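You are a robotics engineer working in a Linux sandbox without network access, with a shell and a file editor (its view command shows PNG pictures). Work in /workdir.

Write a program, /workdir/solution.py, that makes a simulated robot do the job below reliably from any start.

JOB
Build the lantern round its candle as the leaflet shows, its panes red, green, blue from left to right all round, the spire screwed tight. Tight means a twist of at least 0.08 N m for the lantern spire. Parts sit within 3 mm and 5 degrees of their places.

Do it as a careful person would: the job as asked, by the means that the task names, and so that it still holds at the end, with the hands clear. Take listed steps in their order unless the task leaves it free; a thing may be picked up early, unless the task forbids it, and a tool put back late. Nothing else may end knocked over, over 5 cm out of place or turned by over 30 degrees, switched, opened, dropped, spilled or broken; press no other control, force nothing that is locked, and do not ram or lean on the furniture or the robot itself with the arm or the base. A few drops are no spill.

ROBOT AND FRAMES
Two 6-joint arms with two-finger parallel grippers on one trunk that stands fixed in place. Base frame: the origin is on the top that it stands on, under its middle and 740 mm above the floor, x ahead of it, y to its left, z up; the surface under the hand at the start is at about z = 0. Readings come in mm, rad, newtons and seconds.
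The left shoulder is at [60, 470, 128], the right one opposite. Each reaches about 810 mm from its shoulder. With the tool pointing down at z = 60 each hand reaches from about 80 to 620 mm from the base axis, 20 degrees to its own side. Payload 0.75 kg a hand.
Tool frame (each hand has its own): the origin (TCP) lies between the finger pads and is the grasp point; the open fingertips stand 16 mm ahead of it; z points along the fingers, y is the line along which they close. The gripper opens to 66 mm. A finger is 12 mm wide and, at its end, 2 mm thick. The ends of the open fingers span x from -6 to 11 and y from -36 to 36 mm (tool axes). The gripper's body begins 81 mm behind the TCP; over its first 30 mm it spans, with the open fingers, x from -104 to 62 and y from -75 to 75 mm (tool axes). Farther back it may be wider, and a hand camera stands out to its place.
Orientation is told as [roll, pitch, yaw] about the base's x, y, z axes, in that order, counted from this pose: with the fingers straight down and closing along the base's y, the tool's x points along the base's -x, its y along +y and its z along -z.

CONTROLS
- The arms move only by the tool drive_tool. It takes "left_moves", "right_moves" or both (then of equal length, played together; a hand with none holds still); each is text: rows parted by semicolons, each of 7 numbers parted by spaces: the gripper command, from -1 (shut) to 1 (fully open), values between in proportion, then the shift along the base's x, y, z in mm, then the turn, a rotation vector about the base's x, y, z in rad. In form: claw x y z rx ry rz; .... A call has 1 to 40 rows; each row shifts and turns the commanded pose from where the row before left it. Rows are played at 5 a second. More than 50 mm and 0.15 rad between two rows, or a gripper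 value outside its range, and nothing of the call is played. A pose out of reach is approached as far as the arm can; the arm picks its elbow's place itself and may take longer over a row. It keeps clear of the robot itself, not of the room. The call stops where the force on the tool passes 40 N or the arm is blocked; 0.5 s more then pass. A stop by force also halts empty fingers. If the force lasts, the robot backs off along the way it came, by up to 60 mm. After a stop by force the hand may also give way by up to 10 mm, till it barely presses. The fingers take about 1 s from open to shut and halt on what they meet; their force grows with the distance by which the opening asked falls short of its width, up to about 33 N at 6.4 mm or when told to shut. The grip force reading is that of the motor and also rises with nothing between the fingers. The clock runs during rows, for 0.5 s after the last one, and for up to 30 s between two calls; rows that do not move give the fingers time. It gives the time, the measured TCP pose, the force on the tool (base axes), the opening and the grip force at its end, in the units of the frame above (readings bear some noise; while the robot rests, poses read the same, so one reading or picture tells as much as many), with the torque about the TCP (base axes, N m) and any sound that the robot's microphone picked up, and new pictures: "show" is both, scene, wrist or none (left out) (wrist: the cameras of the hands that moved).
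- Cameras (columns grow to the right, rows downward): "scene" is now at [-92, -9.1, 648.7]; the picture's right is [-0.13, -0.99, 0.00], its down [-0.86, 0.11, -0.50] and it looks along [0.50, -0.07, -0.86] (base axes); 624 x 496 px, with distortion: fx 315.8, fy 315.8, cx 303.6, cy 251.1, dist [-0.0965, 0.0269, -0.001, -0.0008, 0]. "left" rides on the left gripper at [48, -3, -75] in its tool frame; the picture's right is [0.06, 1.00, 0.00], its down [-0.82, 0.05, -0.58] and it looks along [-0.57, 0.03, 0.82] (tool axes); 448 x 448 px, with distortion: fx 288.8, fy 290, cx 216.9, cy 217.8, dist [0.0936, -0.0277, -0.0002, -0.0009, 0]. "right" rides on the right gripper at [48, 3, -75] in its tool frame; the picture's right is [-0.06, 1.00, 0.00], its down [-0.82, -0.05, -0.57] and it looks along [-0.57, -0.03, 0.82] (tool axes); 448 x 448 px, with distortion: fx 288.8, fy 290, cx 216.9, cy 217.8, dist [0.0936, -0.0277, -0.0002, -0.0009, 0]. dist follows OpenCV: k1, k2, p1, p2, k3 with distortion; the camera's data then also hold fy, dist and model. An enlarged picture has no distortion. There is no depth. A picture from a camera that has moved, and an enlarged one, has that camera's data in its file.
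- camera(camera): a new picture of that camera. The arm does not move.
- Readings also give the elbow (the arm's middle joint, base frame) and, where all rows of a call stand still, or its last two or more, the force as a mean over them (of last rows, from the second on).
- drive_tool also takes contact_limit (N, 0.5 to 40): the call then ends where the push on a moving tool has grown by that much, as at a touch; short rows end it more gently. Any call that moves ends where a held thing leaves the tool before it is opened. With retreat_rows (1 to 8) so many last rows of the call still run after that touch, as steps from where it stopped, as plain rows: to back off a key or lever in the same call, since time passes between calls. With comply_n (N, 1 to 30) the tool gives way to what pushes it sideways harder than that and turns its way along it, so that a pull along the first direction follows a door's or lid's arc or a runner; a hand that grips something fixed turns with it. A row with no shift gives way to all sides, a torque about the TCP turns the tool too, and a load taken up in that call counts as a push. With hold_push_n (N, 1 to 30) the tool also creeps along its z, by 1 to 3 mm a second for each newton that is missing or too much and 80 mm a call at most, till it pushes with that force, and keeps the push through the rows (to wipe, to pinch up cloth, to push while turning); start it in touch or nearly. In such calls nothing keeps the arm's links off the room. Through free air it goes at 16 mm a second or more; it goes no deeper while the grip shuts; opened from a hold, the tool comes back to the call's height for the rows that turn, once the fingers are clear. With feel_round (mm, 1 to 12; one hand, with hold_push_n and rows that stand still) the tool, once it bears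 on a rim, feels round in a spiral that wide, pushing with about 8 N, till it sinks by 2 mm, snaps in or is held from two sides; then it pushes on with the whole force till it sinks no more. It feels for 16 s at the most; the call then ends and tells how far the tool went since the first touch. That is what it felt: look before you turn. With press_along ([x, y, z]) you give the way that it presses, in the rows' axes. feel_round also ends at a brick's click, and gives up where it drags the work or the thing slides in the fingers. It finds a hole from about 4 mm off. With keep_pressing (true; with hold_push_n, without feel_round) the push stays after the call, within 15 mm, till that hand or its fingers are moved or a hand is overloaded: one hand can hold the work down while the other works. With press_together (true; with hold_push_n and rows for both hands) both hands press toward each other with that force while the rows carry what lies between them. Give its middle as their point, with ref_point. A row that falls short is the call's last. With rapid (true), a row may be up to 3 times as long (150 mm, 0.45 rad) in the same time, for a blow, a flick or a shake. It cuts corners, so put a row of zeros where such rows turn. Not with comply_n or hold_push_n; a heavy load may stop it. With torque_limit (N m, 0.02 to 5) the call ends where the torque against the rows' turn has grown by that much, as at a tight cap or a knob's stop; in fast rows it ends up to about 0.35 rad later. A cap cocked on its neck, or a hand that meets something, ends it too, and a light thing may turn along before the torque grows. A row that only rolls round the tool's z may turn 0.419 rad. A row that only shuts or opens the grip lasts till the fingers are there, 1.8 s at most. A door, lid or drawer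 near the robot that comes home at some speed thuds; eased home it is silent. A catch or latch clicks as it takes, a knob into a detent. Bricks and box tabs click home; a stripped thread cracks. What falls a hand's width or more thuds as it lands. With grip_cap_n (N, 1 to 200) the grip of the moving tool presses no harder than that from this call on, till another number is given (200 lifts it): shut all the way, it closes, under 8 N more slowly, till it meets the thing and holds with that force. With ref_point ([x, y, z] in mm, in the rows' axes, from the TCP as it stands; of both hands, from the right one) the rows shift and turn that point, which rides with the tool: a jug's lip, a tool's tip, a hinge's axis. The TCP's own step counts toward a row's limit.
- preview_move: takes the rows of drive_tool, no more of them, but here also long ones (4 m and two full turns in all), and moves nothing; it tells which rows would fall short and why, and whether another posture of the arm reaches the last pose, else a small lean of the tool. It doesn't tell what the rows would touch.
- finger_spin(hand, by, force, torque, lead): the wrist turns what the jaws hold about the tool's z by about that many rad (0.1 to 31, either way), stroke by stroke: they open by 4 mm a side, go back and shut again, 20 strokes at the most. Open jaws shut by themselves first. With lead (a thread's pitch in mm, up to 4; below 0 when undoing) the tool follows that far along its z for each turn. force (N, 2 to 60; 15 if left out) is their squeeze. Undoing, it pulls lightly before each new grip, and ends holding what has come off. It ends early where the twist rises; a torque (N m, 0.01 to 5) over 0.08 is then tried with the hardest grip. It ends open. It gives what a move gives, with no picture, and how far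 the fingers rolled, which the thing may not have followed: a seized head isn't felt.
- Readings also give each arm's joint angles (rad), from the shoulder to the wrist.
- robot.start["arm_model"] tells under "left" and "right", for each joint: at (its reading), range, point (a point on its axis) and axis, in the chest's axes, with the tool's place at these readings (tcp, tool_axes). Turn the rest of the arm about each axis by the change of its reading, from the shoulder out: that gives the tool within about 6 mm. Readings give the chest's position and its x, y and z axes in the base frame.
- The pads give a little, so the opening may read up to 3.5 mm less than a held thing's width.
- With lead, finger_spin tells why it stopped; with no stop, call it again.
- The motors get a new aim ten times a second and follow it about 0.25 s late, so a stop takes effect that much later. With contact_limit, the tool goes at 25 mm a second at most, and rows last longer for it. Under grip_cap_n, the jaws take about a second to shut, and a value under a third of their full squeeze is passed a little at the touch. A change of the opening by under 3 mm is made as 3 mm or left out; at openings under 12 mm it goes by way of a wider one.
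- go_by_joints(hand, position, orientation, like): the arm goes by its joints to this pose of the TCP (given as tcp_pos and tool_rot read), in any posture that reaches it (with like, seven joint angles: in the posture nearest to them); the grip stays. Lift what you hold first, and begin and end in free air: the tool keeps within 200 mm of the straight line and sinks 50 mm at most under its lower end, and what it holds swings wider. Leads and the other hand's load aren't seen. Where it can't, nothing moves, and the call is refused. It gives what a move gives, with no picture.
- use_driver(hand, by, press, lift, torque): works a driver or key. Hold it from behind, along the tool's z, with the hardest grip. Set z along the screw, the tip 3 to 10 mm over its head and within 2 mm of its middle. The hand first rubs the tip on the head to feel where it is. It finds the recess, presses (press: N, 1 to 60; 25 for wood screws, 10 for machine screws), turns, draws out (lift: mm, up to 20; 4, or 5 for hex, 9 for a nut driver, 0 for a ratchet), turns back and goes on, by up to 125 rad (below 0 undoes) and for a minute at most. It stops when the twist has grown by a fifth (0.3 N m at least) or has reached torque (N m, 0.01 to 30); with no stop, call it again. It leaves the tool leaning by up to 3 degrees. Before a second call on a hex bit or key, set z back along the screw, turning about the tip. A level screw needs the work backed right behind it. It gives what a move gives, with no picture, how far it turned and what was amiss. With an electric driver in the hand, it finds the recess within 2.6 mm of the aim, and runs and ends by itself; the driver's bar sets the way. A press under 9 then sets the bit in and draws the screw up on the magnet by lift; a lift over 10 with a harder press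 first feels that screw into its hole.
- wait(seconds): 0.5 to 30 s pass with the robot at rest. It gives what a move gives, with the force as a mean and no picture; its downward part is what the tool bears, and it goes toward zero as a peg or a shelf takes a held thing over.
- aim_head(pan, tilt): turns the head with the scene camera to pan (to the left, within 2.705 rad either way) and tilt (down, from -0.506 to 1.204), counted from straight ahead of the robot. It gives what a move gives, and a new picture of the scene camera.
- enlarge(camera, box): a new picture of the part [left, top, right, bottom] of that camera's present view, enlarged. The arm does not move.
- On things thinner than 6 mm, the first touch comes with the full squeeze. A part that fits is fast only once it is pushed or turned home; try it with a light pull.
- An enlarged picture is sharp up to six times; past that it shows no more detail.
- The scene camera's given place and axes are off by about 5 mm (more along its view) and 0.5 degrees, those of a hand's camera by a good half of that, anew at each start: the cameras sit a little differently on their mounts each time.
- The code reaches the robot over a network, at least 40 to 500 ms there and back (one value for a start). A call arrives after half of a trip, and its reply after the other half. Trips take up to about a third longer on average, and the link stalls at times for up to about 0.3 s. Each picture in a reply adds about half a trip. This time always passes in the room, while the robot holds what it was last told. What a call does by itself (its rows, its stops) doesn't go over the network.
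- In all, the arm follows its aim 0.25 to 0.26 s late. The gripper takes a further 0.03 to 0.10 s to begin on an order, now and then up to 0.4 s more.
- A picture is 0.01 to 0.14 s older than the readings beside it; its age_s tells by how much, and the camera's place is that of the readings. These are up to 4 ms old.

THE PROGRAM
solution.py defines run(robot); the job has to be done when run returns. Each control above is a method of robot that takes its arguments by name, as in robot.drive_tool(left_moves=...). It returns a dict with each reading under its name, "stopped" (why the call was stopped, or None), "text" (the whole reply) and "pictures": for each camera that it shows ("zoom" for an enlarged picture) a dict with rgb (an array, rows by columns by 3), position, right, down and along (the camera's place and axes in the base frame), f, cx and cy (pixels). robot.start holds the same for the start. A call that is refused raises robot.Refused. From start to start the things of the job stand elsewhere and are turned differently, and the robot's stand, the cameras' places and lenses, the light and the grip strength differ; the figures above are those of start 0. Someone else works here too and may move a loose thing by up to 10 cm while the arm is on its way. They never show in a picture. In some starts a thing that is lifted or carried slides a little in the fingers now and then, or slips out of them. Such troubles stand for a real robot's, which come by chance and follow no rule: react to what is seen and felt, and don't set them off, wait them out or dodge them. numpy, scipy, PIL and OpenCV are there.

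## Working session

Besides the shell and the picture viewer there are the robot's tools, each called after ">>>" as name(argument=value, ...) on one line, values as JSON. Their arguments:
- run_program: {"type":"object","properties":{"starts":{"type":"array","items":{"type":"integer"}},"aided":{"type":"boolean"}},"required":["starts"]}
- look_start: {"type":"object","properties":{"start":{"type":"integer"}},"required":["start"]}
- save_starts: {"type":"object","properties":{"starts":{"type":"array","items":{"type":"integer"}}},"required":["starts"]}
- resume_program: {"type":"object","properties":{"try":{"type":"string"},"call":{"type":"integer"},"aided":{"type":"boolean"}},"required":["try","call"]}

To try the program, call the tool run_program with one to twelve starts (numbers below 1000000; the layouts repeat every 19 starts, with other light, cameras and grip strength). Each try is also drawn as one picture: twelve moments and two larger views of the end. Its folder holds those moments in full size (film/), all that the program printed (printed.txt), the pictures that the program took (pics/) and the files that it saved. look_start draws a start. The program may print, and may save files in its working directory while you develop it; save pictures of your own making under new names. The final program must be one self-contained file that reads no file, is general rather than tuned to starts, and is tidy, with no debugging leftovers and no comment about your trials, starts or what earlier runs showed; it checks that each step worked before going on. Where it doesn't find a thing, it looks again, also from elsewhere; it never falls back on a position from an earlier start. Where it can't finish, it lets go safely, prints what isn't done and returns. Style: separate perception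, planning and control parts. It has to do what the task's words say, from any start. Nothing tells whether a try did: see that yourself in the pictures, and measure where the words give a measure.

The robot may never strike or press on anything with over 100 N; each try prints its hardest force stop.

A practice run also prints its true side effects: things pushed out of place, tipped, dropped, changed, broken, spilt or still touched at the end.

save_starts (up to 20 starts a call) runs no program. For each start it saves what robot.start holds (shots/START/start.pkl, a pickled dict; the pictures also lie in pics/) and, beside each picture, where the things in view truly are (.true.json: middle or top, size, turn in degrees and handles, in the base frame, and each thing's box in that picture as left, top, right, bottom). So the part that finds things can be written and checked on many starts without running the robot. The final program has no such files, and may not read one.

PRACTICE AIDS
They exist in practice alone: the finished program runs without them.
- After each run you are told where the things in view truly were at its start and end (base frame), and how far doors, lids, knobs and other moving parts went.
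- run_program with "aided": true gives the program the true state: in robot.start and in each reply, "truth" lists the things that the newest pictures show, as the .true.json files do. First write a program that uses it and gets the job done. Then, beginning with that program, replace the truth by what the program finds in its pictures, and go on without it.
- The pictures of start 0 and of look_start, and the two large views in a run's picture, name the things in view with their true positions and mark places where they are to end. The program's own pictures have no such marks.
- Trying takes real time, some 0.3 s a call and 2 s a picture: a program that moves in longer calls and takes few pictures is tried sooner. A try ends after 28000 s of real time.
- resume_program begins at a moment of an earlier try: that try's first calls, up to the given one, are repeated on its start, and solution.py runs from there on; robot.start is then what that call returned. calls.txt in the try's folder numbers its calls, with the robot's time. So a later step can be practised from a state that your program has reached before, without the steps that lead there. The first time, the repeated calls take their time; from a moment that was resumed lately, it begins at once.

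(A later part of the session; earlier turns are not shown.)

View /workdir/view/a.png

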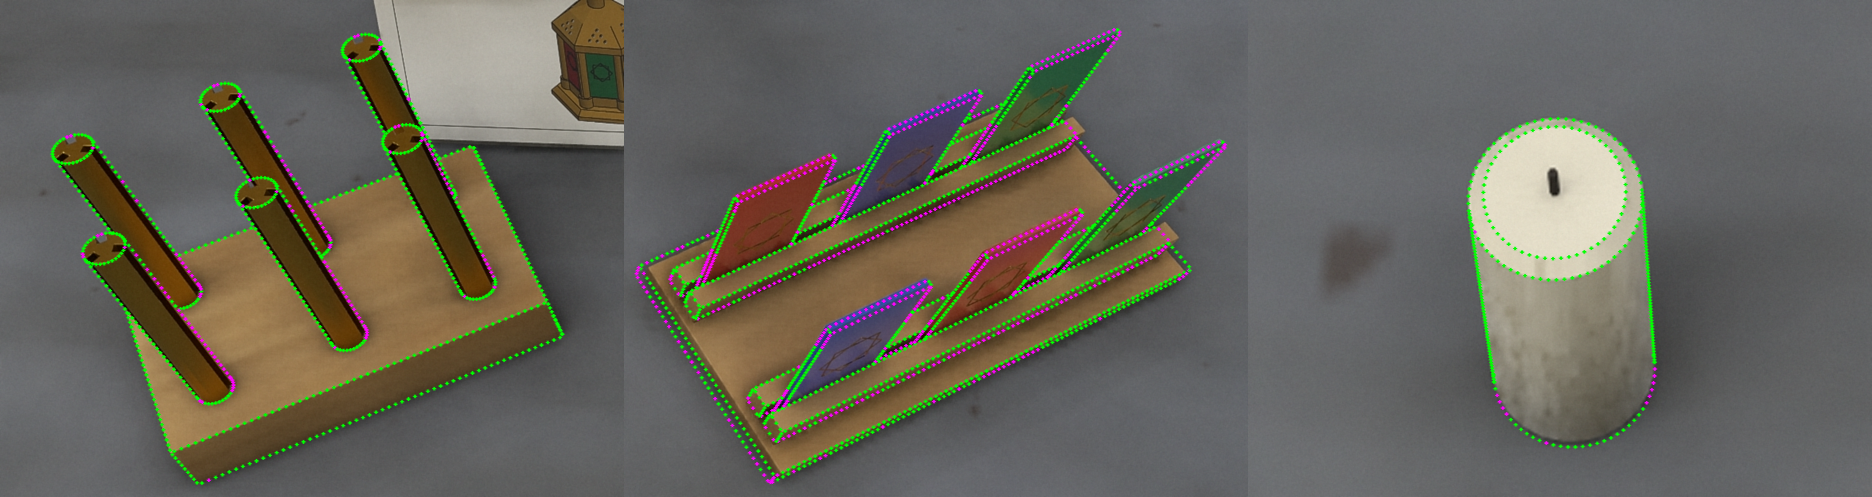

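View /workdir/view/b.png

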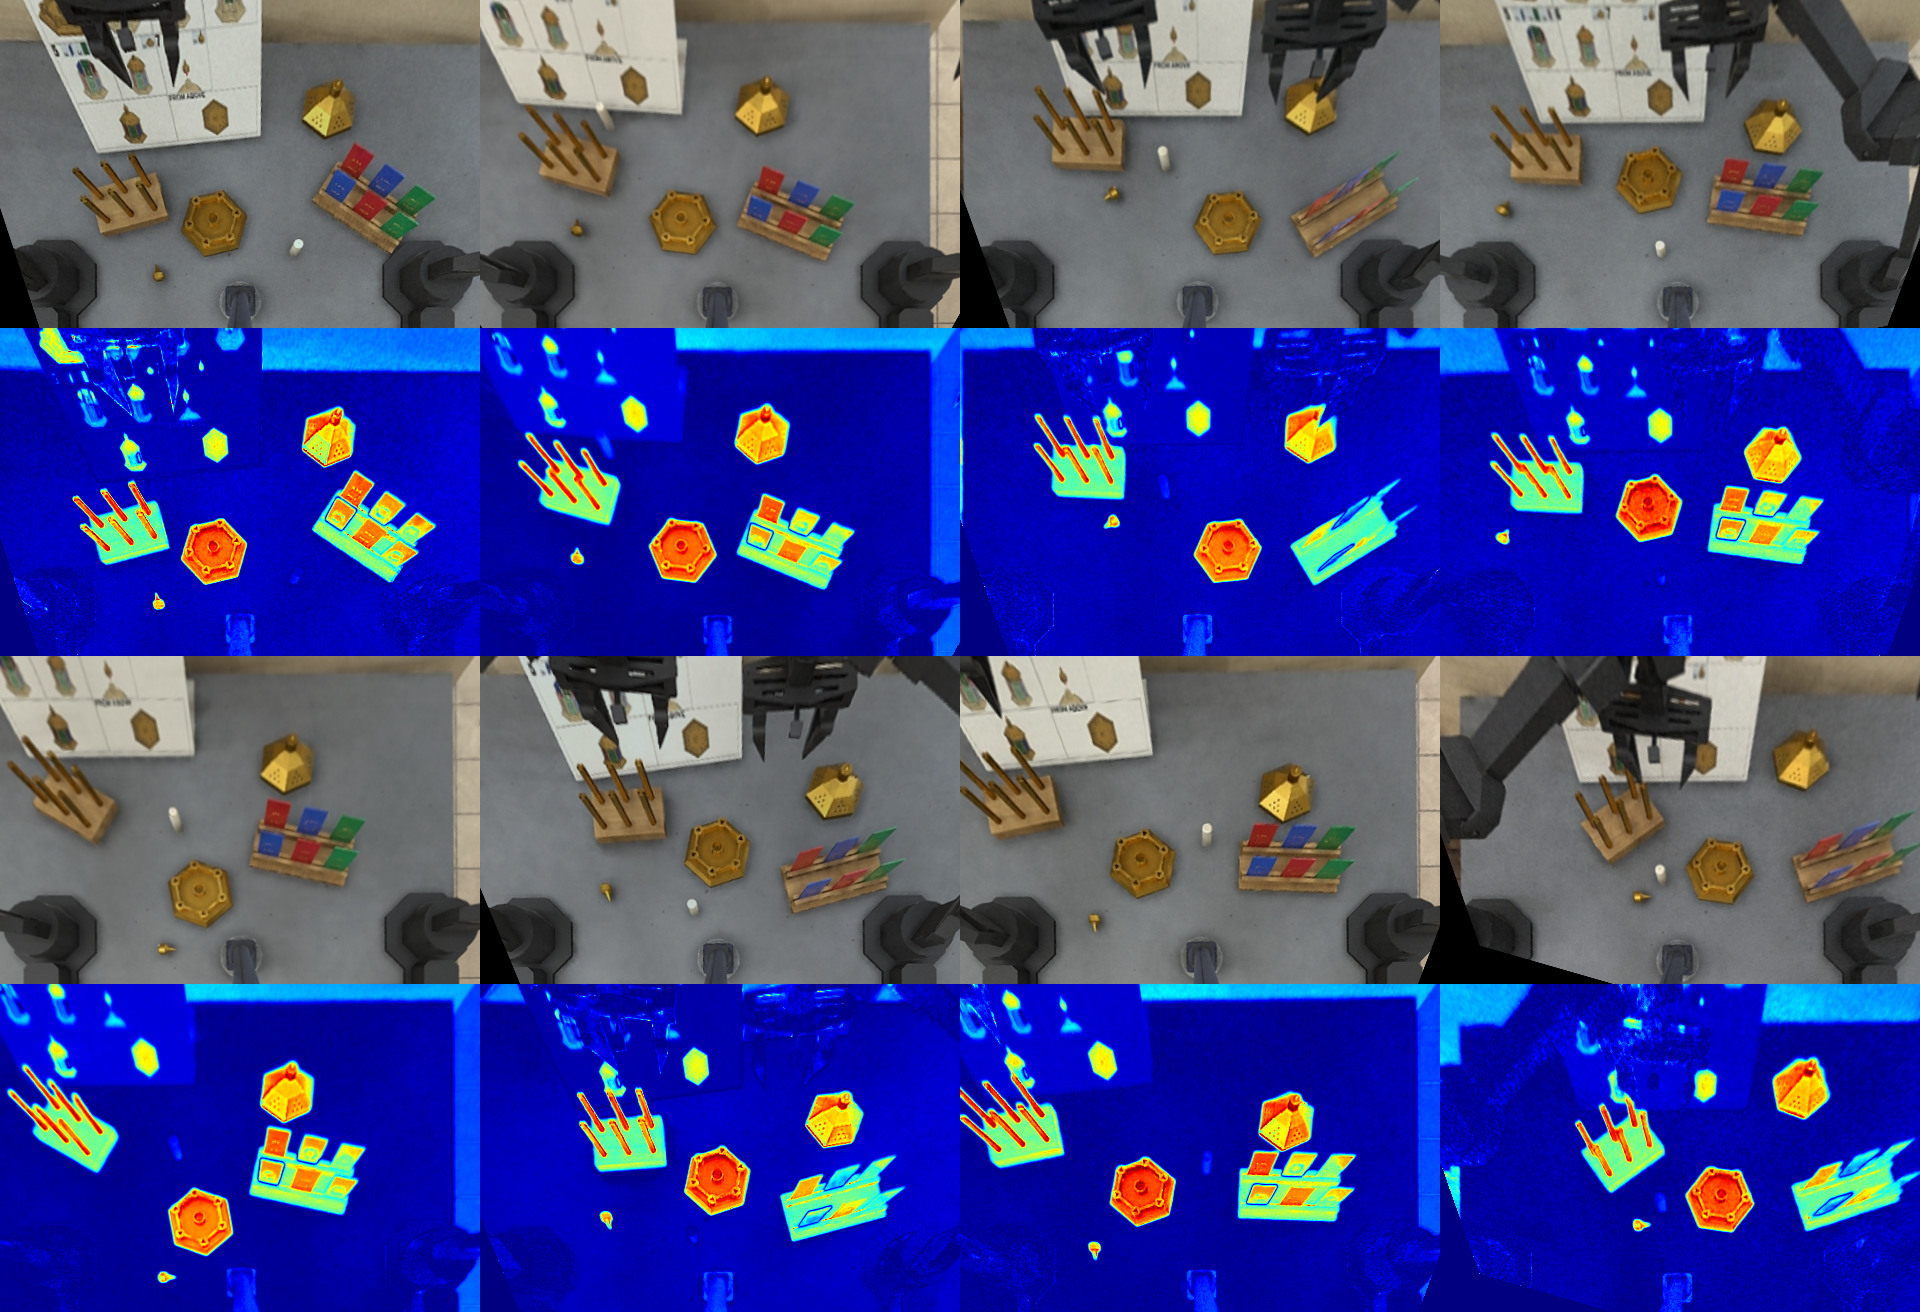

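```bash
cd /workdir; ls; wc -l src/*.py *.py
```

```text
__pycache__
dev.py
id5.pkl
lab.py
m_fing.py
m_foot.py
m_rack.py
m_rest.py
mos.py
pics
rec.py
runs
shots
solution.py
src
start0
t1.py
t2.py
t3.py
t4.py
t5.py
t6.py
t7.py
view
   88 src/a_geometry.py
   95 src/b_shape.py
   30 src/c_parts.py
  189 src/d_fit.py
   56 src/g_kin.py
   83 dev.py
   61 lab.py
   39 m_fing.py
   33 m_foot.py
   47 m_rack.py
   59 m_rest.py
    9 mos.py
   15 rec.py
   39 solution.py
   20 t1.py
   29 t2.py
   10 t3.py
   33 t4.py
   21 t5.py
   29 t6.py
   13 t7.py
  998 total
```

```bash
cd /workdir; cat src/a_geometry.py src/b_shape.py src/c_parts.py
```

```text
import cv2
import numpy as np
from scipy.spatial import ConvexHull
from scipy.spatial.transform import Rotation

# =============================================================================
# Geometry: poses are 4 x 4 matrices, lengths are mm, angles are rad
# =============================================================================

EX, EY, EZ = np.eye(3)
DEG = np.pi / 180
SIXTH = np.pi / 3
FINGERS_DOWN = np.diag([-1.0, 1.0, -1.0])


def unit(v):
    v = np.asarray(v, float)
    return v / (np.linalg.norm(v, axis=-1, keepdims=True) + 1e-12)


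def wrap(angle, period=2 * np.pi):
    return (angle + period / 2) % period - period / 2


def polar(radius, angle, z=0.0):
    return np.stack(np.broadcast_arrays(radius * np.cos(angle), radius * np.sin(angle), z), -1)


def rotation(vector):
    return cv2.Rodrigues(np.asarray(vector, float))[0]


def rotation_vector(matrix):
    return Rotation.from_matrix(matrix[:3, :3]).as_rotvec()


def pose(position=(0, 0, 0), axes=None):
    out = np.eye(4)
    out[:3, 3] = position
    if axes is not None:
        out[:3, :3] = axes
    return out


def shift(x=0.0, y=0.0, z=0.0):
    return pose((x, y, z))


def turn(axis, angle):
    return pose(axes=rotation(np.asarray(axis, float) * angle))


def upright(position, yaw):
    return pose(position, rotation(EZ * yaw))


def inverse(t):
    return pose(-t[:3, :3].T @ t[:3, 3], t[:3, :3].T)


def apply(t, points):
    return np.asarray(points, float) @ t[:3, :3].T + t[:3, 3]


def nudged(t, step):
    """The pose shifted by step[:3] and turned about its own origin by step[3:]."""
    return pose(t[:3, 3] + step[:3], rotation(step[3:]) @ t[:3, :3])


def difference(goal, t):
    """The step for which nudged(t, step) is goal."""
    return np.r_[goal[:3, 3] - t[:3, 3], rotation_vector(goal[:3, :3] @ t[:3, :3].T)]


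def heading(v):
    return float(np.arctan2(v[1], v[0]))


def lean(t):
    """The angle between the pose's z axis and the vertical."""
    return float(np.arccos(np.clip(t[2, 2], -1, 1)))


def turn_between(a, b):
    """The shortest rotation that takes direction a to direction b."""
    a, b = unit(a), unit(b)
    axis = np.cross(a, b)
    return rotation(unit(axis) * np.arctan2(np.linalg.norm(axis), a @ b))
from a_geometry import *
# =============================================================================
# Perception: models of the things, as edges to look for and solids that hide them
# =============================================================================


class Shape:
    def __init__(self, spacing=2.0):
        self.spacing = spacing
        self.points = np.zeros((0, 3))
        self.tangents = np.zeros((0, 3))
        self.weights = np.zeros(0)
        self.cones = []
        self.solids = []

    def _add(self, points, tangents, weight):
        self.points = np.vstack([self.points, points])
        self.tangents = np.vstack([self.tangents, np.broadcast_to(tangents, points.shape)])
        self.weights = np.r_[self.weights, np.full(len(points), weight)]

    def _fractions(self, length, spacing):
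        count = max(2, int(length / (spacing or self.spacing) + 0.37))
        return (np.arange(count) + 0.5) / count

    def line(self, a, b, weight=1.0, spacing=None):
        a, b = np.asarray(a, float), np.asarray(b, float)
        along = self._fractions(np.linalg.norm(b - a), spacing)
        self._add(a + along[:, None] * (b - a), unit(b - a), weight)

    def loop(self, corners, weight=1.0, spacing=None):
        for a, b in zip(corners, np.roll(corners, -1, 0)):
            self.line(a, b, weight, spacing)

    def arc(self, centre, radius, start=0.0, end=2 * np.pi, weight=1.0, spacing=None):
        angles = start + (end - start) * self._fractions(radius * (end - start), spacing)
        self._add(np.asarray(centre) + polar(radius, angles), polar(1, angles + np.pi / 2), weight)

    def hull(self, corners):
        """Adds the convex hull of the corners as a solid."""
        corners = np.asarray(corners, float)
        planes = np.unique(np.round(ConvexHull(corners).equations, 5), axis=0)
        middle = corners.mean(0)
        self.solids.append((planes, middle, np.linalg.norm(corners - middle, axis=1).max()))

    def cone(self, xy, z0, r0, z1, r1, weight=1.0, spacing=None):
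        """Adds a round solid with an axis along z; its outline depends on the view."""
        centre = np.array([xy[0], xy[1], 0.0])
        if weight:
            along = self._fractions(np.hypot(z1 - z0, r1 - r0), spacing)
            self.cones.append((centre, z0 + along * (z1 - z0), r0 + along * (r1 - r0),
                               (r1 - r0) / (z1 - z0), weight))
        angles = np.arange(20) * np.pi / 10
        self.hull(centre + np.vstack([polar(r0, angles, z0), polar(r1, angles, z1)]))

    def edges(self, eye):
        """Points, tangents and weights of all edges as seen from eye, hidden ones included."""
        points, tangents, weights = [self.points], [self.tangents], [self.weights]
        for centre, z, r, slope, weight in self.cones:
            e = eye - centre
            cosine = (r[0] + slope * (e[2] - z[0])) / (np.hypot(e[0], e[1]) + 1e-9)
            if abs(cosine) < 0.97:
                for side in (-1, 1):
                    angle = heading(e) + side * np.arccos(cosine)
                    points.append(centre + polar(r, angle, z))
                    tangents.append(np.tile(unit(polar(slope, angle, 1.0)), (len(z), 1)))
                    weights.append(np.full(len(z), weight))
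        return np.vstack(points), np.vstack(tangents), np.concatenate(weights)

    def hides(self, eye, points, margin):
        """Which points lie behind the solids, when these are grown by margin."""
        hidden = np.zeros(len(points), bool)
        rays = points - eye
        length2 = (rays ** 2).sum(1)
        for planes, middle, radius in self.solids:
            nearest = np.clip(rays @ (middle - eye) / length2, 0, 1)
            miss = np.linalg.norm(eye + nearest[:, None] * rays - middle, axis=1)
            near = np.flatnonzero((miss < radius + abs(margin)) & ~hidden)
            if not len(near):
                continue
            rate = rays[near] @ planes[:, :3].T
            rate[np.abs(rate) < 1e-9] = 1e-9
            crossing = -(planes[:, :3] @ eye + planes[:, 3] - margin) / rate
            enter = np.where(rate < 0, crossing, 0).max(1)
            leave = np.where(rate > 0, crossing, 1).min(1)
            hidden[near] = np.maximum(enter, 0) < np.minimum(leave, 1)
        return hidden


def hexagon(radius, z):
    return polar(radius, np.arange(6) * SIXTH, z)


def box_corners(low, high):
    return np.array([[x, y, z] for x in (low[0], high[0]) for y in (low[1], high[1])
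                     for z in (low[2], high[2])], float)
from b_shape import *
# =============================================================================
# Perception: the parts of the lantern
# =============================================================================

RING_RADIUS = 60.0
FOOT_TOP = 33.0


def foot_shape():
    """Origin under the middle; a socket lies on the x axis."""
    shape = Shape(2.5)
    tiers = [hexagon(88, 0), hexagon(88, 7), hexagon(78, 16)]
    for tier in tiers:
        shape.loop(tier)
    shape.hull(np.vstack(tiers))
    for k in range(6):
        angle = k * SIXTH
        socket = polar(RING_RADIUS, angle, FOOT_TOP)
        shape.loop(socket + polar(7.45, angle + np.pi + np.arange(3) * 2 * SIXTH), spacing=1.2)
        shape.arc(socket, 10.8, angle - 1.7, angle + 1.7, weight=0.3)
        shape.cone(socket, 16, 11, FOOT_TOP, 11, weight=0.5)
        wall = turn(EZ, angle + SIXTH / 2) @ shift(RING_RADIUS * np.cos(SIXTH / 2))
        for x in (-2.8, 2.8):
            shape.line(*apply(wall, [[x, -18, FOOT_TOP], [x, 18, FOOT_TOP]]), weight=0.5)
        shape.hull(apply(wall, box_corners((-2.8, -25, 16), (2.8, 25, FOOT_TOP))))
    shape.arc((0, 0, FOOT_TOP), 14.45)
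    shape.arc((0, 0, FOOT_TOP), 11.4)
    shape.cone((0, 0), 16, 14.45, FOOT_TOP, 14.45)
    return shape
```

```bash
cd /workdir; cat src/d_fit.py src/g_kin.py
```

```text
from b_shape import *
# =============================================================================
# Perception: fitting a model to the edges in pictures
# =============================================================================


LINEAR_LIGHT = ((np.arange(256) / 255) ** 2.2).astype(np.float32)
FAINT_EDGE, CLEAR_EDGE = 0.02, 0.08


class View:
    """A picture without distortion, and the pose of its camera in some frame."""

    def __init__(self, picture, camera=None):
        rgb = np.ascontiguousarray(picture["rgb"])
        self.f, self.cx, self.cy = picture["f"], picture["cx"], picture["cy"]
        if picture.get("dist") is not None:
            lens = np.array([[self.f, 0, self.cx], [0, picture["fy"], self.cy], [0, 0, 1]])
            plain = np.array([[self.f, 0, self.cx], [0, self.f, self.cy], [0, 0, 1]])
            maps = cv2.initUndistortRectifyMap(lens, np.asarray(picture["dist"], float), None, plain,
                                               rgb.shape[1::-1], cv2.CV_32FC1)
            rgb = cv2.remap(rgb, *maps, cv2.INTER_CUBIC, borderMode=cv2.BORDER_REPLICATE)
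        self.rgb = rgb
        self.size = np.array(rgb.shape[1::-1])
        self.light = cv2.GaussianBlur(LINEAR_LIGHT[rgb], (0, 0), 0.7)
        self.place(reported_camera(picture) if camera is None else camera)

    def place(self, camera):
        self.camera = camera
        self.eye = camera[:3, 3]

    def project(self, points):
        local = (np.asarray(points, float) - self.eye) @ self.camera[:3, :3]
        return local[..., :2] / np.maximum(local[..., 2:], 1.0) * self.f + (self.cx, self.cy)

    def rays(self, pixels):
        flat = (np.asarray(pixels, float) - (self.cx, self.cy)) / self.f
        return unit(np.concatenate([flat, np.ones_like(flat[..., :1])], -1)) @ self.camera[:3, :3].T

    def at_height(self, pixels, z):
        rays = self.rays(pixels)
        return self.eye + rays * (z - self.eye[2]) / rays[..., 2:]

    def contains(self, pixels, border=3):
        return ((pixels >= border) & (pixels <= self.size - 1 - border)).all(-1)

    def sample(self, pixels):
        pixels = pixels.astype(np.float32)
        return cv2.remap(self.light, pixels[..., 0], pixels[..., 1], cv2.INTER_LINEAR,
                         borderMode=cv2.BORDER_REPLICATE)


def reported_camera(picture):
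    axes = np.array([picture["right"], picture["down"], picture["along"]], float).T
    return pose(picture["position"], Rotation.from_matrix(axes).as_matrix())


class Outline:
    """The edges of a shape that a view shows, and the steps of colour found near them."""

    def __init__(self, view, shape, where, screens=()):
        self.view = view
        eye = apply(inverse(where), view.eye)
        points, tangents, weights = shape.edges(eye)
        placed = apply(where, points)
        pixels = view.project(placed)
        along = view.project(apply(where, points + 0.1 * tangents)) - pixels
        scale = view.f / np.linalg.norm(placed - view.eye, axis=1)
        keep = view.contains(pixels) & (np.linalg.norm(along, axis=1) > 0.015 * scale)
        keep[keep] = ~shape.hides(eye, points[keep], -0.12)
        for screen, screen_pose, margin in screens:
            local = inverse(screen_pose)
            keep[keep] = ~screen.hides(apply(local, view.eye), apply(local, placed[keep]), margin)
        self.keep = keep
        self.points, self.weights = points[keep], weights[keep]
        self.pixels, self.scale = pixels[keep], scale[keep]
        self.along = unit(along[keep])
        self.normals = self.along[:, ::-1] * (1, -1)

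    def search(self, reach):
        """Keeps the clearest few steps of colour within reach pixels of each edge point."""
        reach = int(np.clip(np.ceil(reach), 2, 40))
        across = np.arange(-reach - 2, reach + 3)
        line = self.pixels[:, None] + across[None, :, None] * self.normals[:, None]
        colours = sum(self.view.sample(line + side * self.along[:, None]) for side in (-1.5, 0, 1.5)) / 3
        slope = np.linalg.norm(colours[:, 2:] - colours[:, :-2], axis=2) / 2
        before, middle, after = slope[:, :-2], slope[:, 1:-1], slope[:, 2:]
        contrast = middle / (colours[:, 2:-2].max(2) + 0.03)
        peaks = np.where((middle >= before) & (middle > after), contrast, 0)
        best = np.argsort(-peaks, axis=1)[:, :4]
        before, middle, after, peaks = (np.take_along_axis(a, best, 1) for a in (before, middle, after, peaks))
        fine = 0.5 * (before - after) / np.minimum(before - 2 * middle + after, -1e-9)
        self.offsets = best - reach + np.clip(fine, -0.5, 0.5)
        self.strength = np.clip((peaks - FAINT_EDGE) / (CLEAR_EDGE - FAINT_EDGE), 0, 1)

    def match(self, where, tolerance):
        """Residuals in pixels, their trust (0 to 1) and their derivatives by a step of the pose."""
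        view = self.view
        placed = apply(where, self.points)
        moved = ((view.project(placed) - self.pixels) * self.normals).sum(1)
        gaps = self.offsets - moved[:, None]
        trust = self.strength * np.clip(1 - (gaps / tolerance) ** 2, 0, 1) ** 2
        best = trust.argmax(1)[:, None]
        local = (placed - view.eye) @ view.camera[:3, :3]
        depthwise = -(self.normals * local[:, :2]).sum(1) / local[:, 2]
        by_shift = np.c_[self.normals, depthwise] * (view.f / local[:, 2:]) @ view.camera[:3, :3].T
        jacobian = np.c_[by_shift, np.cross(placed - where[:3, 3], by_shift)]
        return np.take_along_axis(gaps, best, 1)[:, 0], np.take_along_axis(trust, best, 1)[:, 0], jacobian


class Fit:
    """A fitted pose, with the share and the number of edge points that bear it out."""

    def __init__(self, where, support, count, information):
        self.pose, self.support, self.count, self.information = where, support, count, information


def spread(shift_mm, turn_rad, axes=np.eye(3)):
    """The information matrix of a pose with these standard deviations along and about the axes."""
    out = np.zeros((6, 6))
    for k, sigma in ((0, shift_mm), (3, turn_rad)):
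        out[k:k + 3, k:k + 3] = axes @ np.diag(np.broadcast_to(sigma, 3) ** -2.0) @ axes.T
    return out


def fit(views, shape, guess, prior, reach, screens=(), anchor=None):
    """Refines a pose whose edges lie within reach mm of those in the views."""
    where = guess
    anchor = guess if anchor is None else anchor
    result = Fit(guess, 0.0, 0, prior)
    for stage in (reach, 0.5 * reach, 0.2 * reach, 0.0):
        outlines = [o for o in (Outline(v, shape, where, screens) for v in views) if len(o.points)]
        if not outlines:
            return result
        tolerances = [max(1.5, stage * np.median(o.scale)) for o in outlines]
        for outline, tolerance in zip(outlines, tolerances):
            outline.search(tolerance)
        for _ in range(4):
            information, pull = prior.copy(), prior @ difference(anchor, where)
            agree = total = count = 0.0
            for outline, tolerance in zip(outlines, tolerances):
                gaps, trust, jacobian = outline.match(where, tolerance)
                weights = trust * outline.weights / (0.5 * tolerance) ** 2
                information += jacobian.T @ (jacobian * weights[:, None])
                pull += jacobian.T @ (weights * gaps)
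                agree += outline.weights @ (trust > 0.15)
                total += outline.weights.sum()
                count += (trust > 0.15).sum()
            where = nudged(where, np.linalg.solve(information, pull))
        result = Fit(where, agree / total, int(count), information)
    return result


def edge_maps(view, shrink):
    """For each of twelve directions, how clearly each pixel lies on an edge with that normal."""
    small = cv2.resize(view.rgb, None, fx=1 / shrink, fy=1 / shrink, interpolation=cv2.INTER_AREA)
    small = cv2.GaussianBlur(small.astype(np.float32), (0, 0), 0.6)
    gx, gy = (cv2.Sobel(small, cv2.CV_32F, *order) / 8 for order in ((1, 0), (0, 1)))
    xx, yy, xy = (gx * gx).sum(2), (gy * gy).sum(2), (gx * gy).sum(2)
    normal = 0.5 * np.arctan2(2 * xy, xx - yy)
    clear = np.clip(np.sqrt(xx + yy) / (small.max(2) + 60) / 0.05 - 0.2, 0, 1)
    maps = [clear * np.cos(normal - k * np.pi / 12) ** 8 for k in range(12)]
    return np.array([cv2.GaussianBlur(m - 0.3 * clear, (0, 0), 0.7) for m in maps])


def best_guesses(view, shape, guesses, reach, screens=(), grain=1.0, count=1):
    """Slides each guess across the view by up to reach mm; gives those that meet the most edges."""
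    distance = np.linalg.norm(apply(guesses[0], shape.points.mean(0)) - view.eye)
    shrink = max(1.0, grain * view.f / distance)
    steps = int(np.ceil(reach * view.f / distance / shrink))
    maps = np.pad(edge_maps(view, shrink), ((0, 0), (steps + 2,) * 2, (steps + 2,) * 2))
    side = 2 * steps + 1
    ranked = []
    for guess in guesses:
        outline = Outline(view, shape, guess, screens)
        if len(outline.points) < 10:
            continue
        cells = np.round((outline.pixels + 0.5) / shrink - 0.5).astype(int) + 2
        bins = np.round(np.arctan2(outline.normals[:, 1], outline.normals[:, 0]) * 12 / np.pi).astype(int) % 12
        score = np.zeros((side, side), np.float32)
        for (column, row), k, weight in zip(cells, bins, outline.weights):
            score += weight * maps[k, row:row + side, column:column + side]
        row, column = np.unravel_index(score.argmax(), score.shape)
        middle = outline.pixels.mean(0)
        rays = view.rays([middle, middle + shrink * np.array([column - steps, row - steps])])
        swing = turn_between(*rays)
        ranked.append((score.max() / (outline.weights.sum() + 10), pose(view.eye - swing @ view.eye, swing) @ guess))
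    ranked.sort(key=lambda entry: -entry[0])
    return [where for _, where in ranked[:count]]
from a_geometry import *
# =============================================================================
# Control: the arms' kinematics
# =============================================================================

JOINTS = [0, 1, 3, 4, 5, 6]


def tool_pose(position, angles):
    return pose(position, Rotation.from_euler("xyz", angles).as_matrix() @ FINGERS_DOWN)


class Chain:
    """The six joints of one arm, in the base frame."""

    def __init__(self, start, side):
        model = start["arm_model"][side]
        chest = pose(start["chest position"], np.array(start["chest axes"], float).T)
        self.at = np.array(model["at"])[JOINTS]
        self.limits = np.array(model["range"])[JOINTS]
        self.points = apply(chest, np.array(model["point"])[JOINTS])
        self.axes = unit(np.array(model["axis"])[JOINTS]) @ chest[:3, :3].T
        self.tool = chest @ pose(model["tcp"], Rotation.from_matrix(np.array(model["tool_axes"]).T).as_matrix())

    def frames(self, q):
        """The tool's pose, and a point on the axis and the axis of each joint."""
        moved = np.eye(4)
        points, axes = [], []
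        for point, axis, angle in zip(self.points, self.axes, q - self.at):
            points.append(apply(moved, point))
            axes.append(moved[:3, :3] @ axis)
            about = rotation(axis * angle)
            moved = moved @ pose(point - about @ point, about)
        return moved @ self.tool, np.array(points), np.array(axes)

    def forward(self, q):
        return self.frames(q)[0]

    def jacobian(self, q):
        tool, points, axes = self.frames(q)
        return np.vstack([np.cross(axes, tool[:3, 3] - points).T, axes.T])

    def solve(self, goal, seed):
        """The joint angles near seed that reach goal, or None."""
        q = np.array(seed, float)
        for _ in range(40):
            error = difference(goal, self.forward(q))
            if np.linalg.norm(error * LEVER) < 0.005:
                return q
            jacobian = self.jacobian(q) * LEVER[:, None]
            step = np.linalg.solve(jacobian.T @ jacobian + np.eye(6), jacobian.T @ (error * LEVER))
            q += step * min(1.0, 0.4 / np.abs(step).max())
        return None


LEVER = np.array([1, 1, 1, 200, 200, 200.0])
```

```bash
cd /workdir; cat dev.py rec.py lab.py mos.py solution.py
```

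```text
import sys,pickle,glob,json
sys.path.insert(0,'/workdir/src'); sys.path.insert(0,'/workdir')
from d_fit import *
from mos import mos
np.set_printoptions(precision=2,suppress=True,linewidth=200)
def overlay(view,items,scale=2,screens=()):
    im=cv2.resize(view.rgb[...,::-1],None,fx=scale,fy=scale,interpolation=cv2.INTER_CUBIC)
    for shape,where in items:
        o=Outline(view,shape,where,screens)
        if not len(o.points): continue
        o.search(2); g,t,_=o.match(where,1.5)
        for p,tt in zip(o.pixels,t):
            q=((p+0.5)*scale-0.5)*16
            cv2.circle(im,(int(q[0]),int(q[1])),20,(0,255,0) if tt>0.15 else (255,0,255),-1,cv2.LINE_AA,4)
    return im
def shape_fit(build,params,groups,free,tols=(3,2,1.2,0.8,0.5,0.3,0.3),screens=lambda g:(),prior=None):
    """groups: list of [views,pose]; refines params[free] and poses; tols in mm"""
    params=dict(params)
    for tol in tols:
        nP=len(free); N=nP+6*len(groups)
        H=np.eye(N)*1e-3;b=np.zeros(N); H[:nP,:nP]+=np.eye(nP)*(1.0/tol**2)
        cache={}
        def shapes(extra):
            key=str(extra)
            if key not in cache: cache[key]=(build(**params,**extra),[build(**{**params,k:params[k]+1e-3},**extra) for k in free])
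            return cache[key]
        ss=[];
        for gi,g in enumerate(groups):
            views,where=g[:2]
            sl=np.r_[np.arange(nP),nP+6*gi+np.arange(6)]
            if prior is not None: H[nP+6*gi:nP+6*gi+6,nP+6*gi:nP+6*gi+6]+=prior
            if len(g)>2 and prior is not None: b[nP+6*gi:nP+6*gi+6]+=prior@difference(g[2],where)
            for v in views:
                shape,alts=shapes(getattr(v,'extra',{}))
                o=Outline(v,shape,where,screens(g))
                if not len(o.points): continue
                tp=max(1.5,tol*np.median(o.scale));o.search(tp)
                gap,tr,J=o.match(where,tp)
                eye=apply(inverse(where),v.eye)
                Js=[]
                for a in alts:
                    P=a.edges(eye)[0]
                    Js.append(((v.project(apply(where,P[o.keep]))-o.pixels)*o.normals).sum(1)/1e-3 if len(P)==len(o.keep) else 0*gap)
                J=np.c_[np.array(Js).T.reshape(len(gap),nP),J];w=tr*o.weights/(0.5*tp)**2
                H[np.ix_(sl,sl)]+=J.T@(J*w[:,None]);b[sl]+=J.T@(w*gap);ss.append(np.c_[gap,tr])
        d=np.linalg.solve(H,b)
        for i,k in enumerate(free):params[k]+=d[i]
        for gi,g in enumerate(groups):g[1]=nudged(g[1],d[nP+6*gi:nP+6*gi+6])
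        ss=np.vstack(ss)
    sd=np.sqrt(np.diag(np.linalg.inv(H)))
    print('rms px %.2f support %.2f'%(np.sqrt((ss[:,0]**2*ss[:,1]).sum()/ss[:,1].sum()),(ss[:,1]>0.15).mean()),{k:'%.2f+-%.2f'%(params[k],sd[i]) for i,k in enumerate(free)})
    return params
def pnp(view,P,U):
    K=np.array([[view.f,0,view.cx],[0,view.f,view.cy],[0,0,1]])
    ok,r,t=cv2.solvePnP(np.array(P,float),np.array(U,float),K,None,flags=cv2.SOLVEPNP_SQPNP)
    return view.camera@pose(t.ravel(),rotation(r.ravel()))
def load(run):
    """calls with their pictures attached (lazily)"""
    import os
    d=sorted(glob.glob(f'/workdir/runs/{run:03d}_*'))[0]
    calls,notes=pickle.load(open(d+'/rec.pkl','rb'))
    files=sorted(glob.glob(d+'/pics/*.png'),key=lambda f:int(os.path.basename(f).split('_')[0]))
    files=[f for f in files if not os.path.basename(f).startswith('000_')]
    it=iter(files)
    for name,kw,r in calls[1:]:
        r['files']=[next(it,None) for _ in r['pics']]
    return calls,notes
def picture(f):
    p=json.load(open(f[:-4]+'.json')); p['rgb']=cv2.imread(f)[...,::-1].copy(); return p
def plot(series,title='',size=(300,220),line=True):
    W,H=size; im=np.full((H,W,3),255,np.uint8)
    series=[(np.arange(len(y)) if x is None else np.array(x,float),np.array(y,float)) for x,y in series]
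    X=np.concatenate([s[0] for s in series]);Y=np.concatenate([s[1] for s in series])
    x0,x1,y0,y1=X.min(),X.max()+1e-9,Y.min(),Y.max()+1e-9
    for (x,y),c in zip(series,[(200,0,0),(0,0,220),(0,150,0),(0,0,0),(200,0,200)]):
        P=np.c_[10+(x-x0)/(x1-x0)*(W-20),H-20-(y-y0)/(y1-y0)*(H-40)].astype(np.int32)
        if line: cv2.polylines(im,[P],False,c,1,cv2.LINE_AA)
        for p in P: cv2.circle(im,tuple(int(a) for a in p),2,c,-1)
    cv2.putText(im,f'{title} y {y0:.1f}..{y1:.1f}',(4,12),0,0.42,(0,0,0),1,cv2.LINE_AA);cv2.putText(im,f'x {x0:.2f}..{x1:.2f}',(4,H-4),0,0.42,(0,0,0),1,cv2.LINE_AA)
    cv2.rectangle(im,(0,0),(W-1,H-1),(128,128,128)); return im

import inspect
defaults=lambda f:{k:float(v.default) for k,v in inspect.signature(f).parameters.items() if v.default is not inspect._empty}
"""development only: records calls"""
import pickle,time
class Rec:
    def __init__(s,robot):
        s._r=robot; s.start=robot.start; s.Refused=robot.Refused; s.calls=[('start',{},s._slim(robot.start))]; s.n=0; s.notes=[]
    def _slim(s,r):
        o={k:v for k,v in r.items() if k not in('pictures',)}
        o['pics']=list(r.get('pictures',{})); return o
    def __getattr__(s,name):
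        f=getattr(s._r,name)
        def g(**kw):
            r=f(**kw); s.calls.append((name,kw,s._slim(r))); return r
        return g
    def note(s,**kw): s.notes.append(dict(call=len(s.calls)-1,**kw))
    def save(s): pickle.dump((s.calls,s.notes),open('rec.pkl','wb'))
import numpy as np, pickle
from scipy.spatial.transform import Rotation as Rot
R0=np.diag([-1.,1,-1])
def rpy2R(rpy): return Rot.from_euler('xyz',rpy).as_matrix()@R0
def R2rpy(R): return Rot.from_matrix(R@R0).as_euler('xyz')
def rv(R): return Rot.from_matrix(R).as_rotvec()
def ex(v): return Rot.from_rotvec(v).as_matrix()
np.set_printoptions(precision=2,suppress=True,linewidth=200)
class Lab:
    def __init__(s,robot):
        s.robot=robot; s.r=robot.start; s.log=[]
        s.cmd={h:s.pose(h) for h in('left','right')}
        s.grip={h:(1.0 if s.r[h+'_width']>60 else -1) for h in('left','right')}
    def pose(s,h): return np.array(s.r[h+'_tcp_pos'],float),rpy2R(s.r[h+'_tool_rot'])
    def rows(s,h,rows,**kw):
        txt=';'.join(' '.join('%.5f'%v for v in r) for r in rows)
        s.r=s.robot.drive_tool(**{h+'_moves':txt},**kw)
        p,R=s.cmd[h]
        for r in rows:
            p=p+np.array(r[1:4]);R=ex(r[4:7])@R
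        s.cmd[h]=(p,R); s.grip[h]=rows[-1][0]
        return s.r
    def goto(s,h,p,R=None,step=30,astep=0.12,hold=1,grip=None,**kw):
        p0,Ra=s.cmd[h]
        if R is None:R=Ra
        d=np.array(p,float)-p0;w=rv(R@Ra.T)
        n=int(max(1,np.ceil(np.linalg.norm(d)/step),np.ceil(np.linalg.norm(w)/astep)))
        g=s.grip[h] if grip is None else grip
        rows=[[g,*(d/n),*(w/n)]]*n+[[g,0,0,0,0,0,0]]*hold
        while rows:
            s.rows(h,rows[:40],**kw);rows=rows[40:]
        return s.r
    def show(s,h,tag=''):
        p,R=s.pose(h);pc,Rc=s.cmd[h]
        print(tag,'t=%.1f'%s.r['time_s'],'p',p,'err',p-pc,'rot err deg',np.degrees(rv(R@Rc.T)),'F',s.r[h+'_force'],'w',s.r[h+'_width'],s.r[h+'_grip_force'],s.r['stopped'])
    def pic(s,cam,tag,box=None):
        r=s.robot.camera(camera=cam) if box is None else s.robot.enlarge(camera=cam,box=[int(b) for b in box])
        p=r['pictures'][cam if box is None else 'zoom']
        s.log.append(dict(tag=tag,cam=cam,pic=p,state={k:v for k,v in s.r.items() if k not in('pictures','text')},truth=r.get('truth')))
        return p
    def save(s): pickle.dump(s.log,open('log.pkl','wb'))

def cam_in_tool(L,h):
    st=L.robot.start; p=st['pictures'].get(h)
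    if p is None: p=L.robot.camera(camera=h)['pictures'][h]
    P=np.array(st[h+'_tcp_pos']);R=rpy2R(st[h+'_tool_rot'])
    return R.T@(p['position']-P),R.T@np.array([p['right'],p['down'],p['along']]).T
def look(L,h,target,dist,yaw,pitch,off=0.3,**kw):
    """tool yawed and pitched; target lies off rad above the camera's axis"""
    R=ex([0,0,yaw])@ex([0,pitch,0])@R0
    a=0.61-off
    d=R@np.array([-np.sin(a),0,np.cos(a)])
    c=np.array(target)-d*dist
    p=c-R@np.array([48,0,-75.])
    L.goto(h,p,R,**kw); L.show(h,'look')
def proj(p,X):
    d=np.array(X)-p['position'];z=d@p['along']
    return np.array([p['cx']+p['f']*(d@p['right'])/z,p['cy']+p['f']*(d@p['down'])/z])
def box(c,w,W=448,H=448):
    x=np.clip(c[0]-w/2,0,W-w);y=np.clip(c[1]-w/2,0,H-w)
    return [x,y,x+w,y+w]
import cv2,numpy as np,sys
def mos(g,n=3,scale=1):
    H=max(x.shape[0] for x in g);W=max(x.shape[1] for x in g)
    g=[cv2.copyMakeBorder(x,0,H-x.shape[0],0,W-x.shape[1],cv2.BORDER_CONSTANT) for x in g]
    while len(g)%n: g.append(np.zeros_like(g[0]))
    m=np.vstack([np.hstack(g[i:i+n]) for i in range(0,len(g),n)])
    return m if scale==1 else cv2.resize(m,None,fx=scale,fy=scale,interpolation=cv2.INTER_AREA)
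if __name__=='__main__':
    n=int(sys.argv[1]); cv2.imwrite('/workdir/view/a.png',mos([cv2.imread(f) for f in sys.argv[2:]],n))
import sys,time; sys.path[:0]=['/workdir','/workdir/src']
from lab import *
from rec import Rec
import g_kin as K
def run(robot):
    robot=Rec(robot)
    L=Lab(robot); rng=np.random.default_rng(1)
    F=np.array([t['centre'] for t in robot.start['truth'] if 'foot' in t['name']][0],float)
    L.goto('right',[300,-400,280])
    side='left'
    ch=K.Chain(robot.start,side)
    az=np.arctan2(F[1]-470,F[0]-60)
    R=ex([0,0,az])@R0;p=F+[0,0,130]+40*np.array([np.cos(az),np.sin(az),0])
    L.goto(side,p+[0,0,80],R)
    L.r=robot.go_by_joints(hand=side,position=list(p+[0,0,40]),orientation=list(R2rpy(R))); print(L.r['text'][-300:]); L.cmd[side]=(p+[0,0,40],R)
    L.goto(side,p,R); q=ch.solve(K.pose(p,R),np.array(L.r['left_joint angles'])[K.JOINTS])
    def path(qs,**kw):
        rows=[];T0=K.pose(*L.cmd[side])
        for qq in qs:
            T=ch.forward(qq);rows.append([1,*K.difference(T,T0)]);T0=T
        L.rows(side,rows,**kw)
    for dq in [1]*24+[-1]*24:
        q=q+dq*0.0015*np.array([1,-1,1,1,1,1]); path([q]); robot.note(q=q.copy(),kind='fine')
        robot.camera(camera=side)
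    for n in (1,3,8):
        for k in range(8):
            t=q+rng.normal(0,0.003,6); w=np.array([.02,-.06,.03,.03,.03,.03])
            path([t+w,t+w,t+w]+[t+w*(1-(i+1)/n) for i in range(n)]); robot.note(q=t,kind=f'wind{n}')
            robot.camera(camera=side)
    L.goto(side,[330,60,260],R0)
    for g in (1,0.2,-0.5,-1):
        L.rows(side,[[g,0,0,0,0,0,0]]*2); print(L.r['left_width'])
        robot.note(kind='finger'); robot.enlarge(camera=side,box=[0,0,448,448]); robot.enlarge(camera=side,box=[100,110,340,350])
    L.rows(side,[[-0.5,0,0,0,0,0,0]]*2)
    L.goto('right',[300,-90,250],ex([0,0,np.pi/2])@ex([0,-0.9,0])@R0)
    robot.note(kind='side'); robot.camera(camera='right')
    L.goto(side,[330,60,260],ex([0,0,-1.57])@R0)
    robot.note(kind='side'); robot.camera(camera='right')
    robot.save()
```

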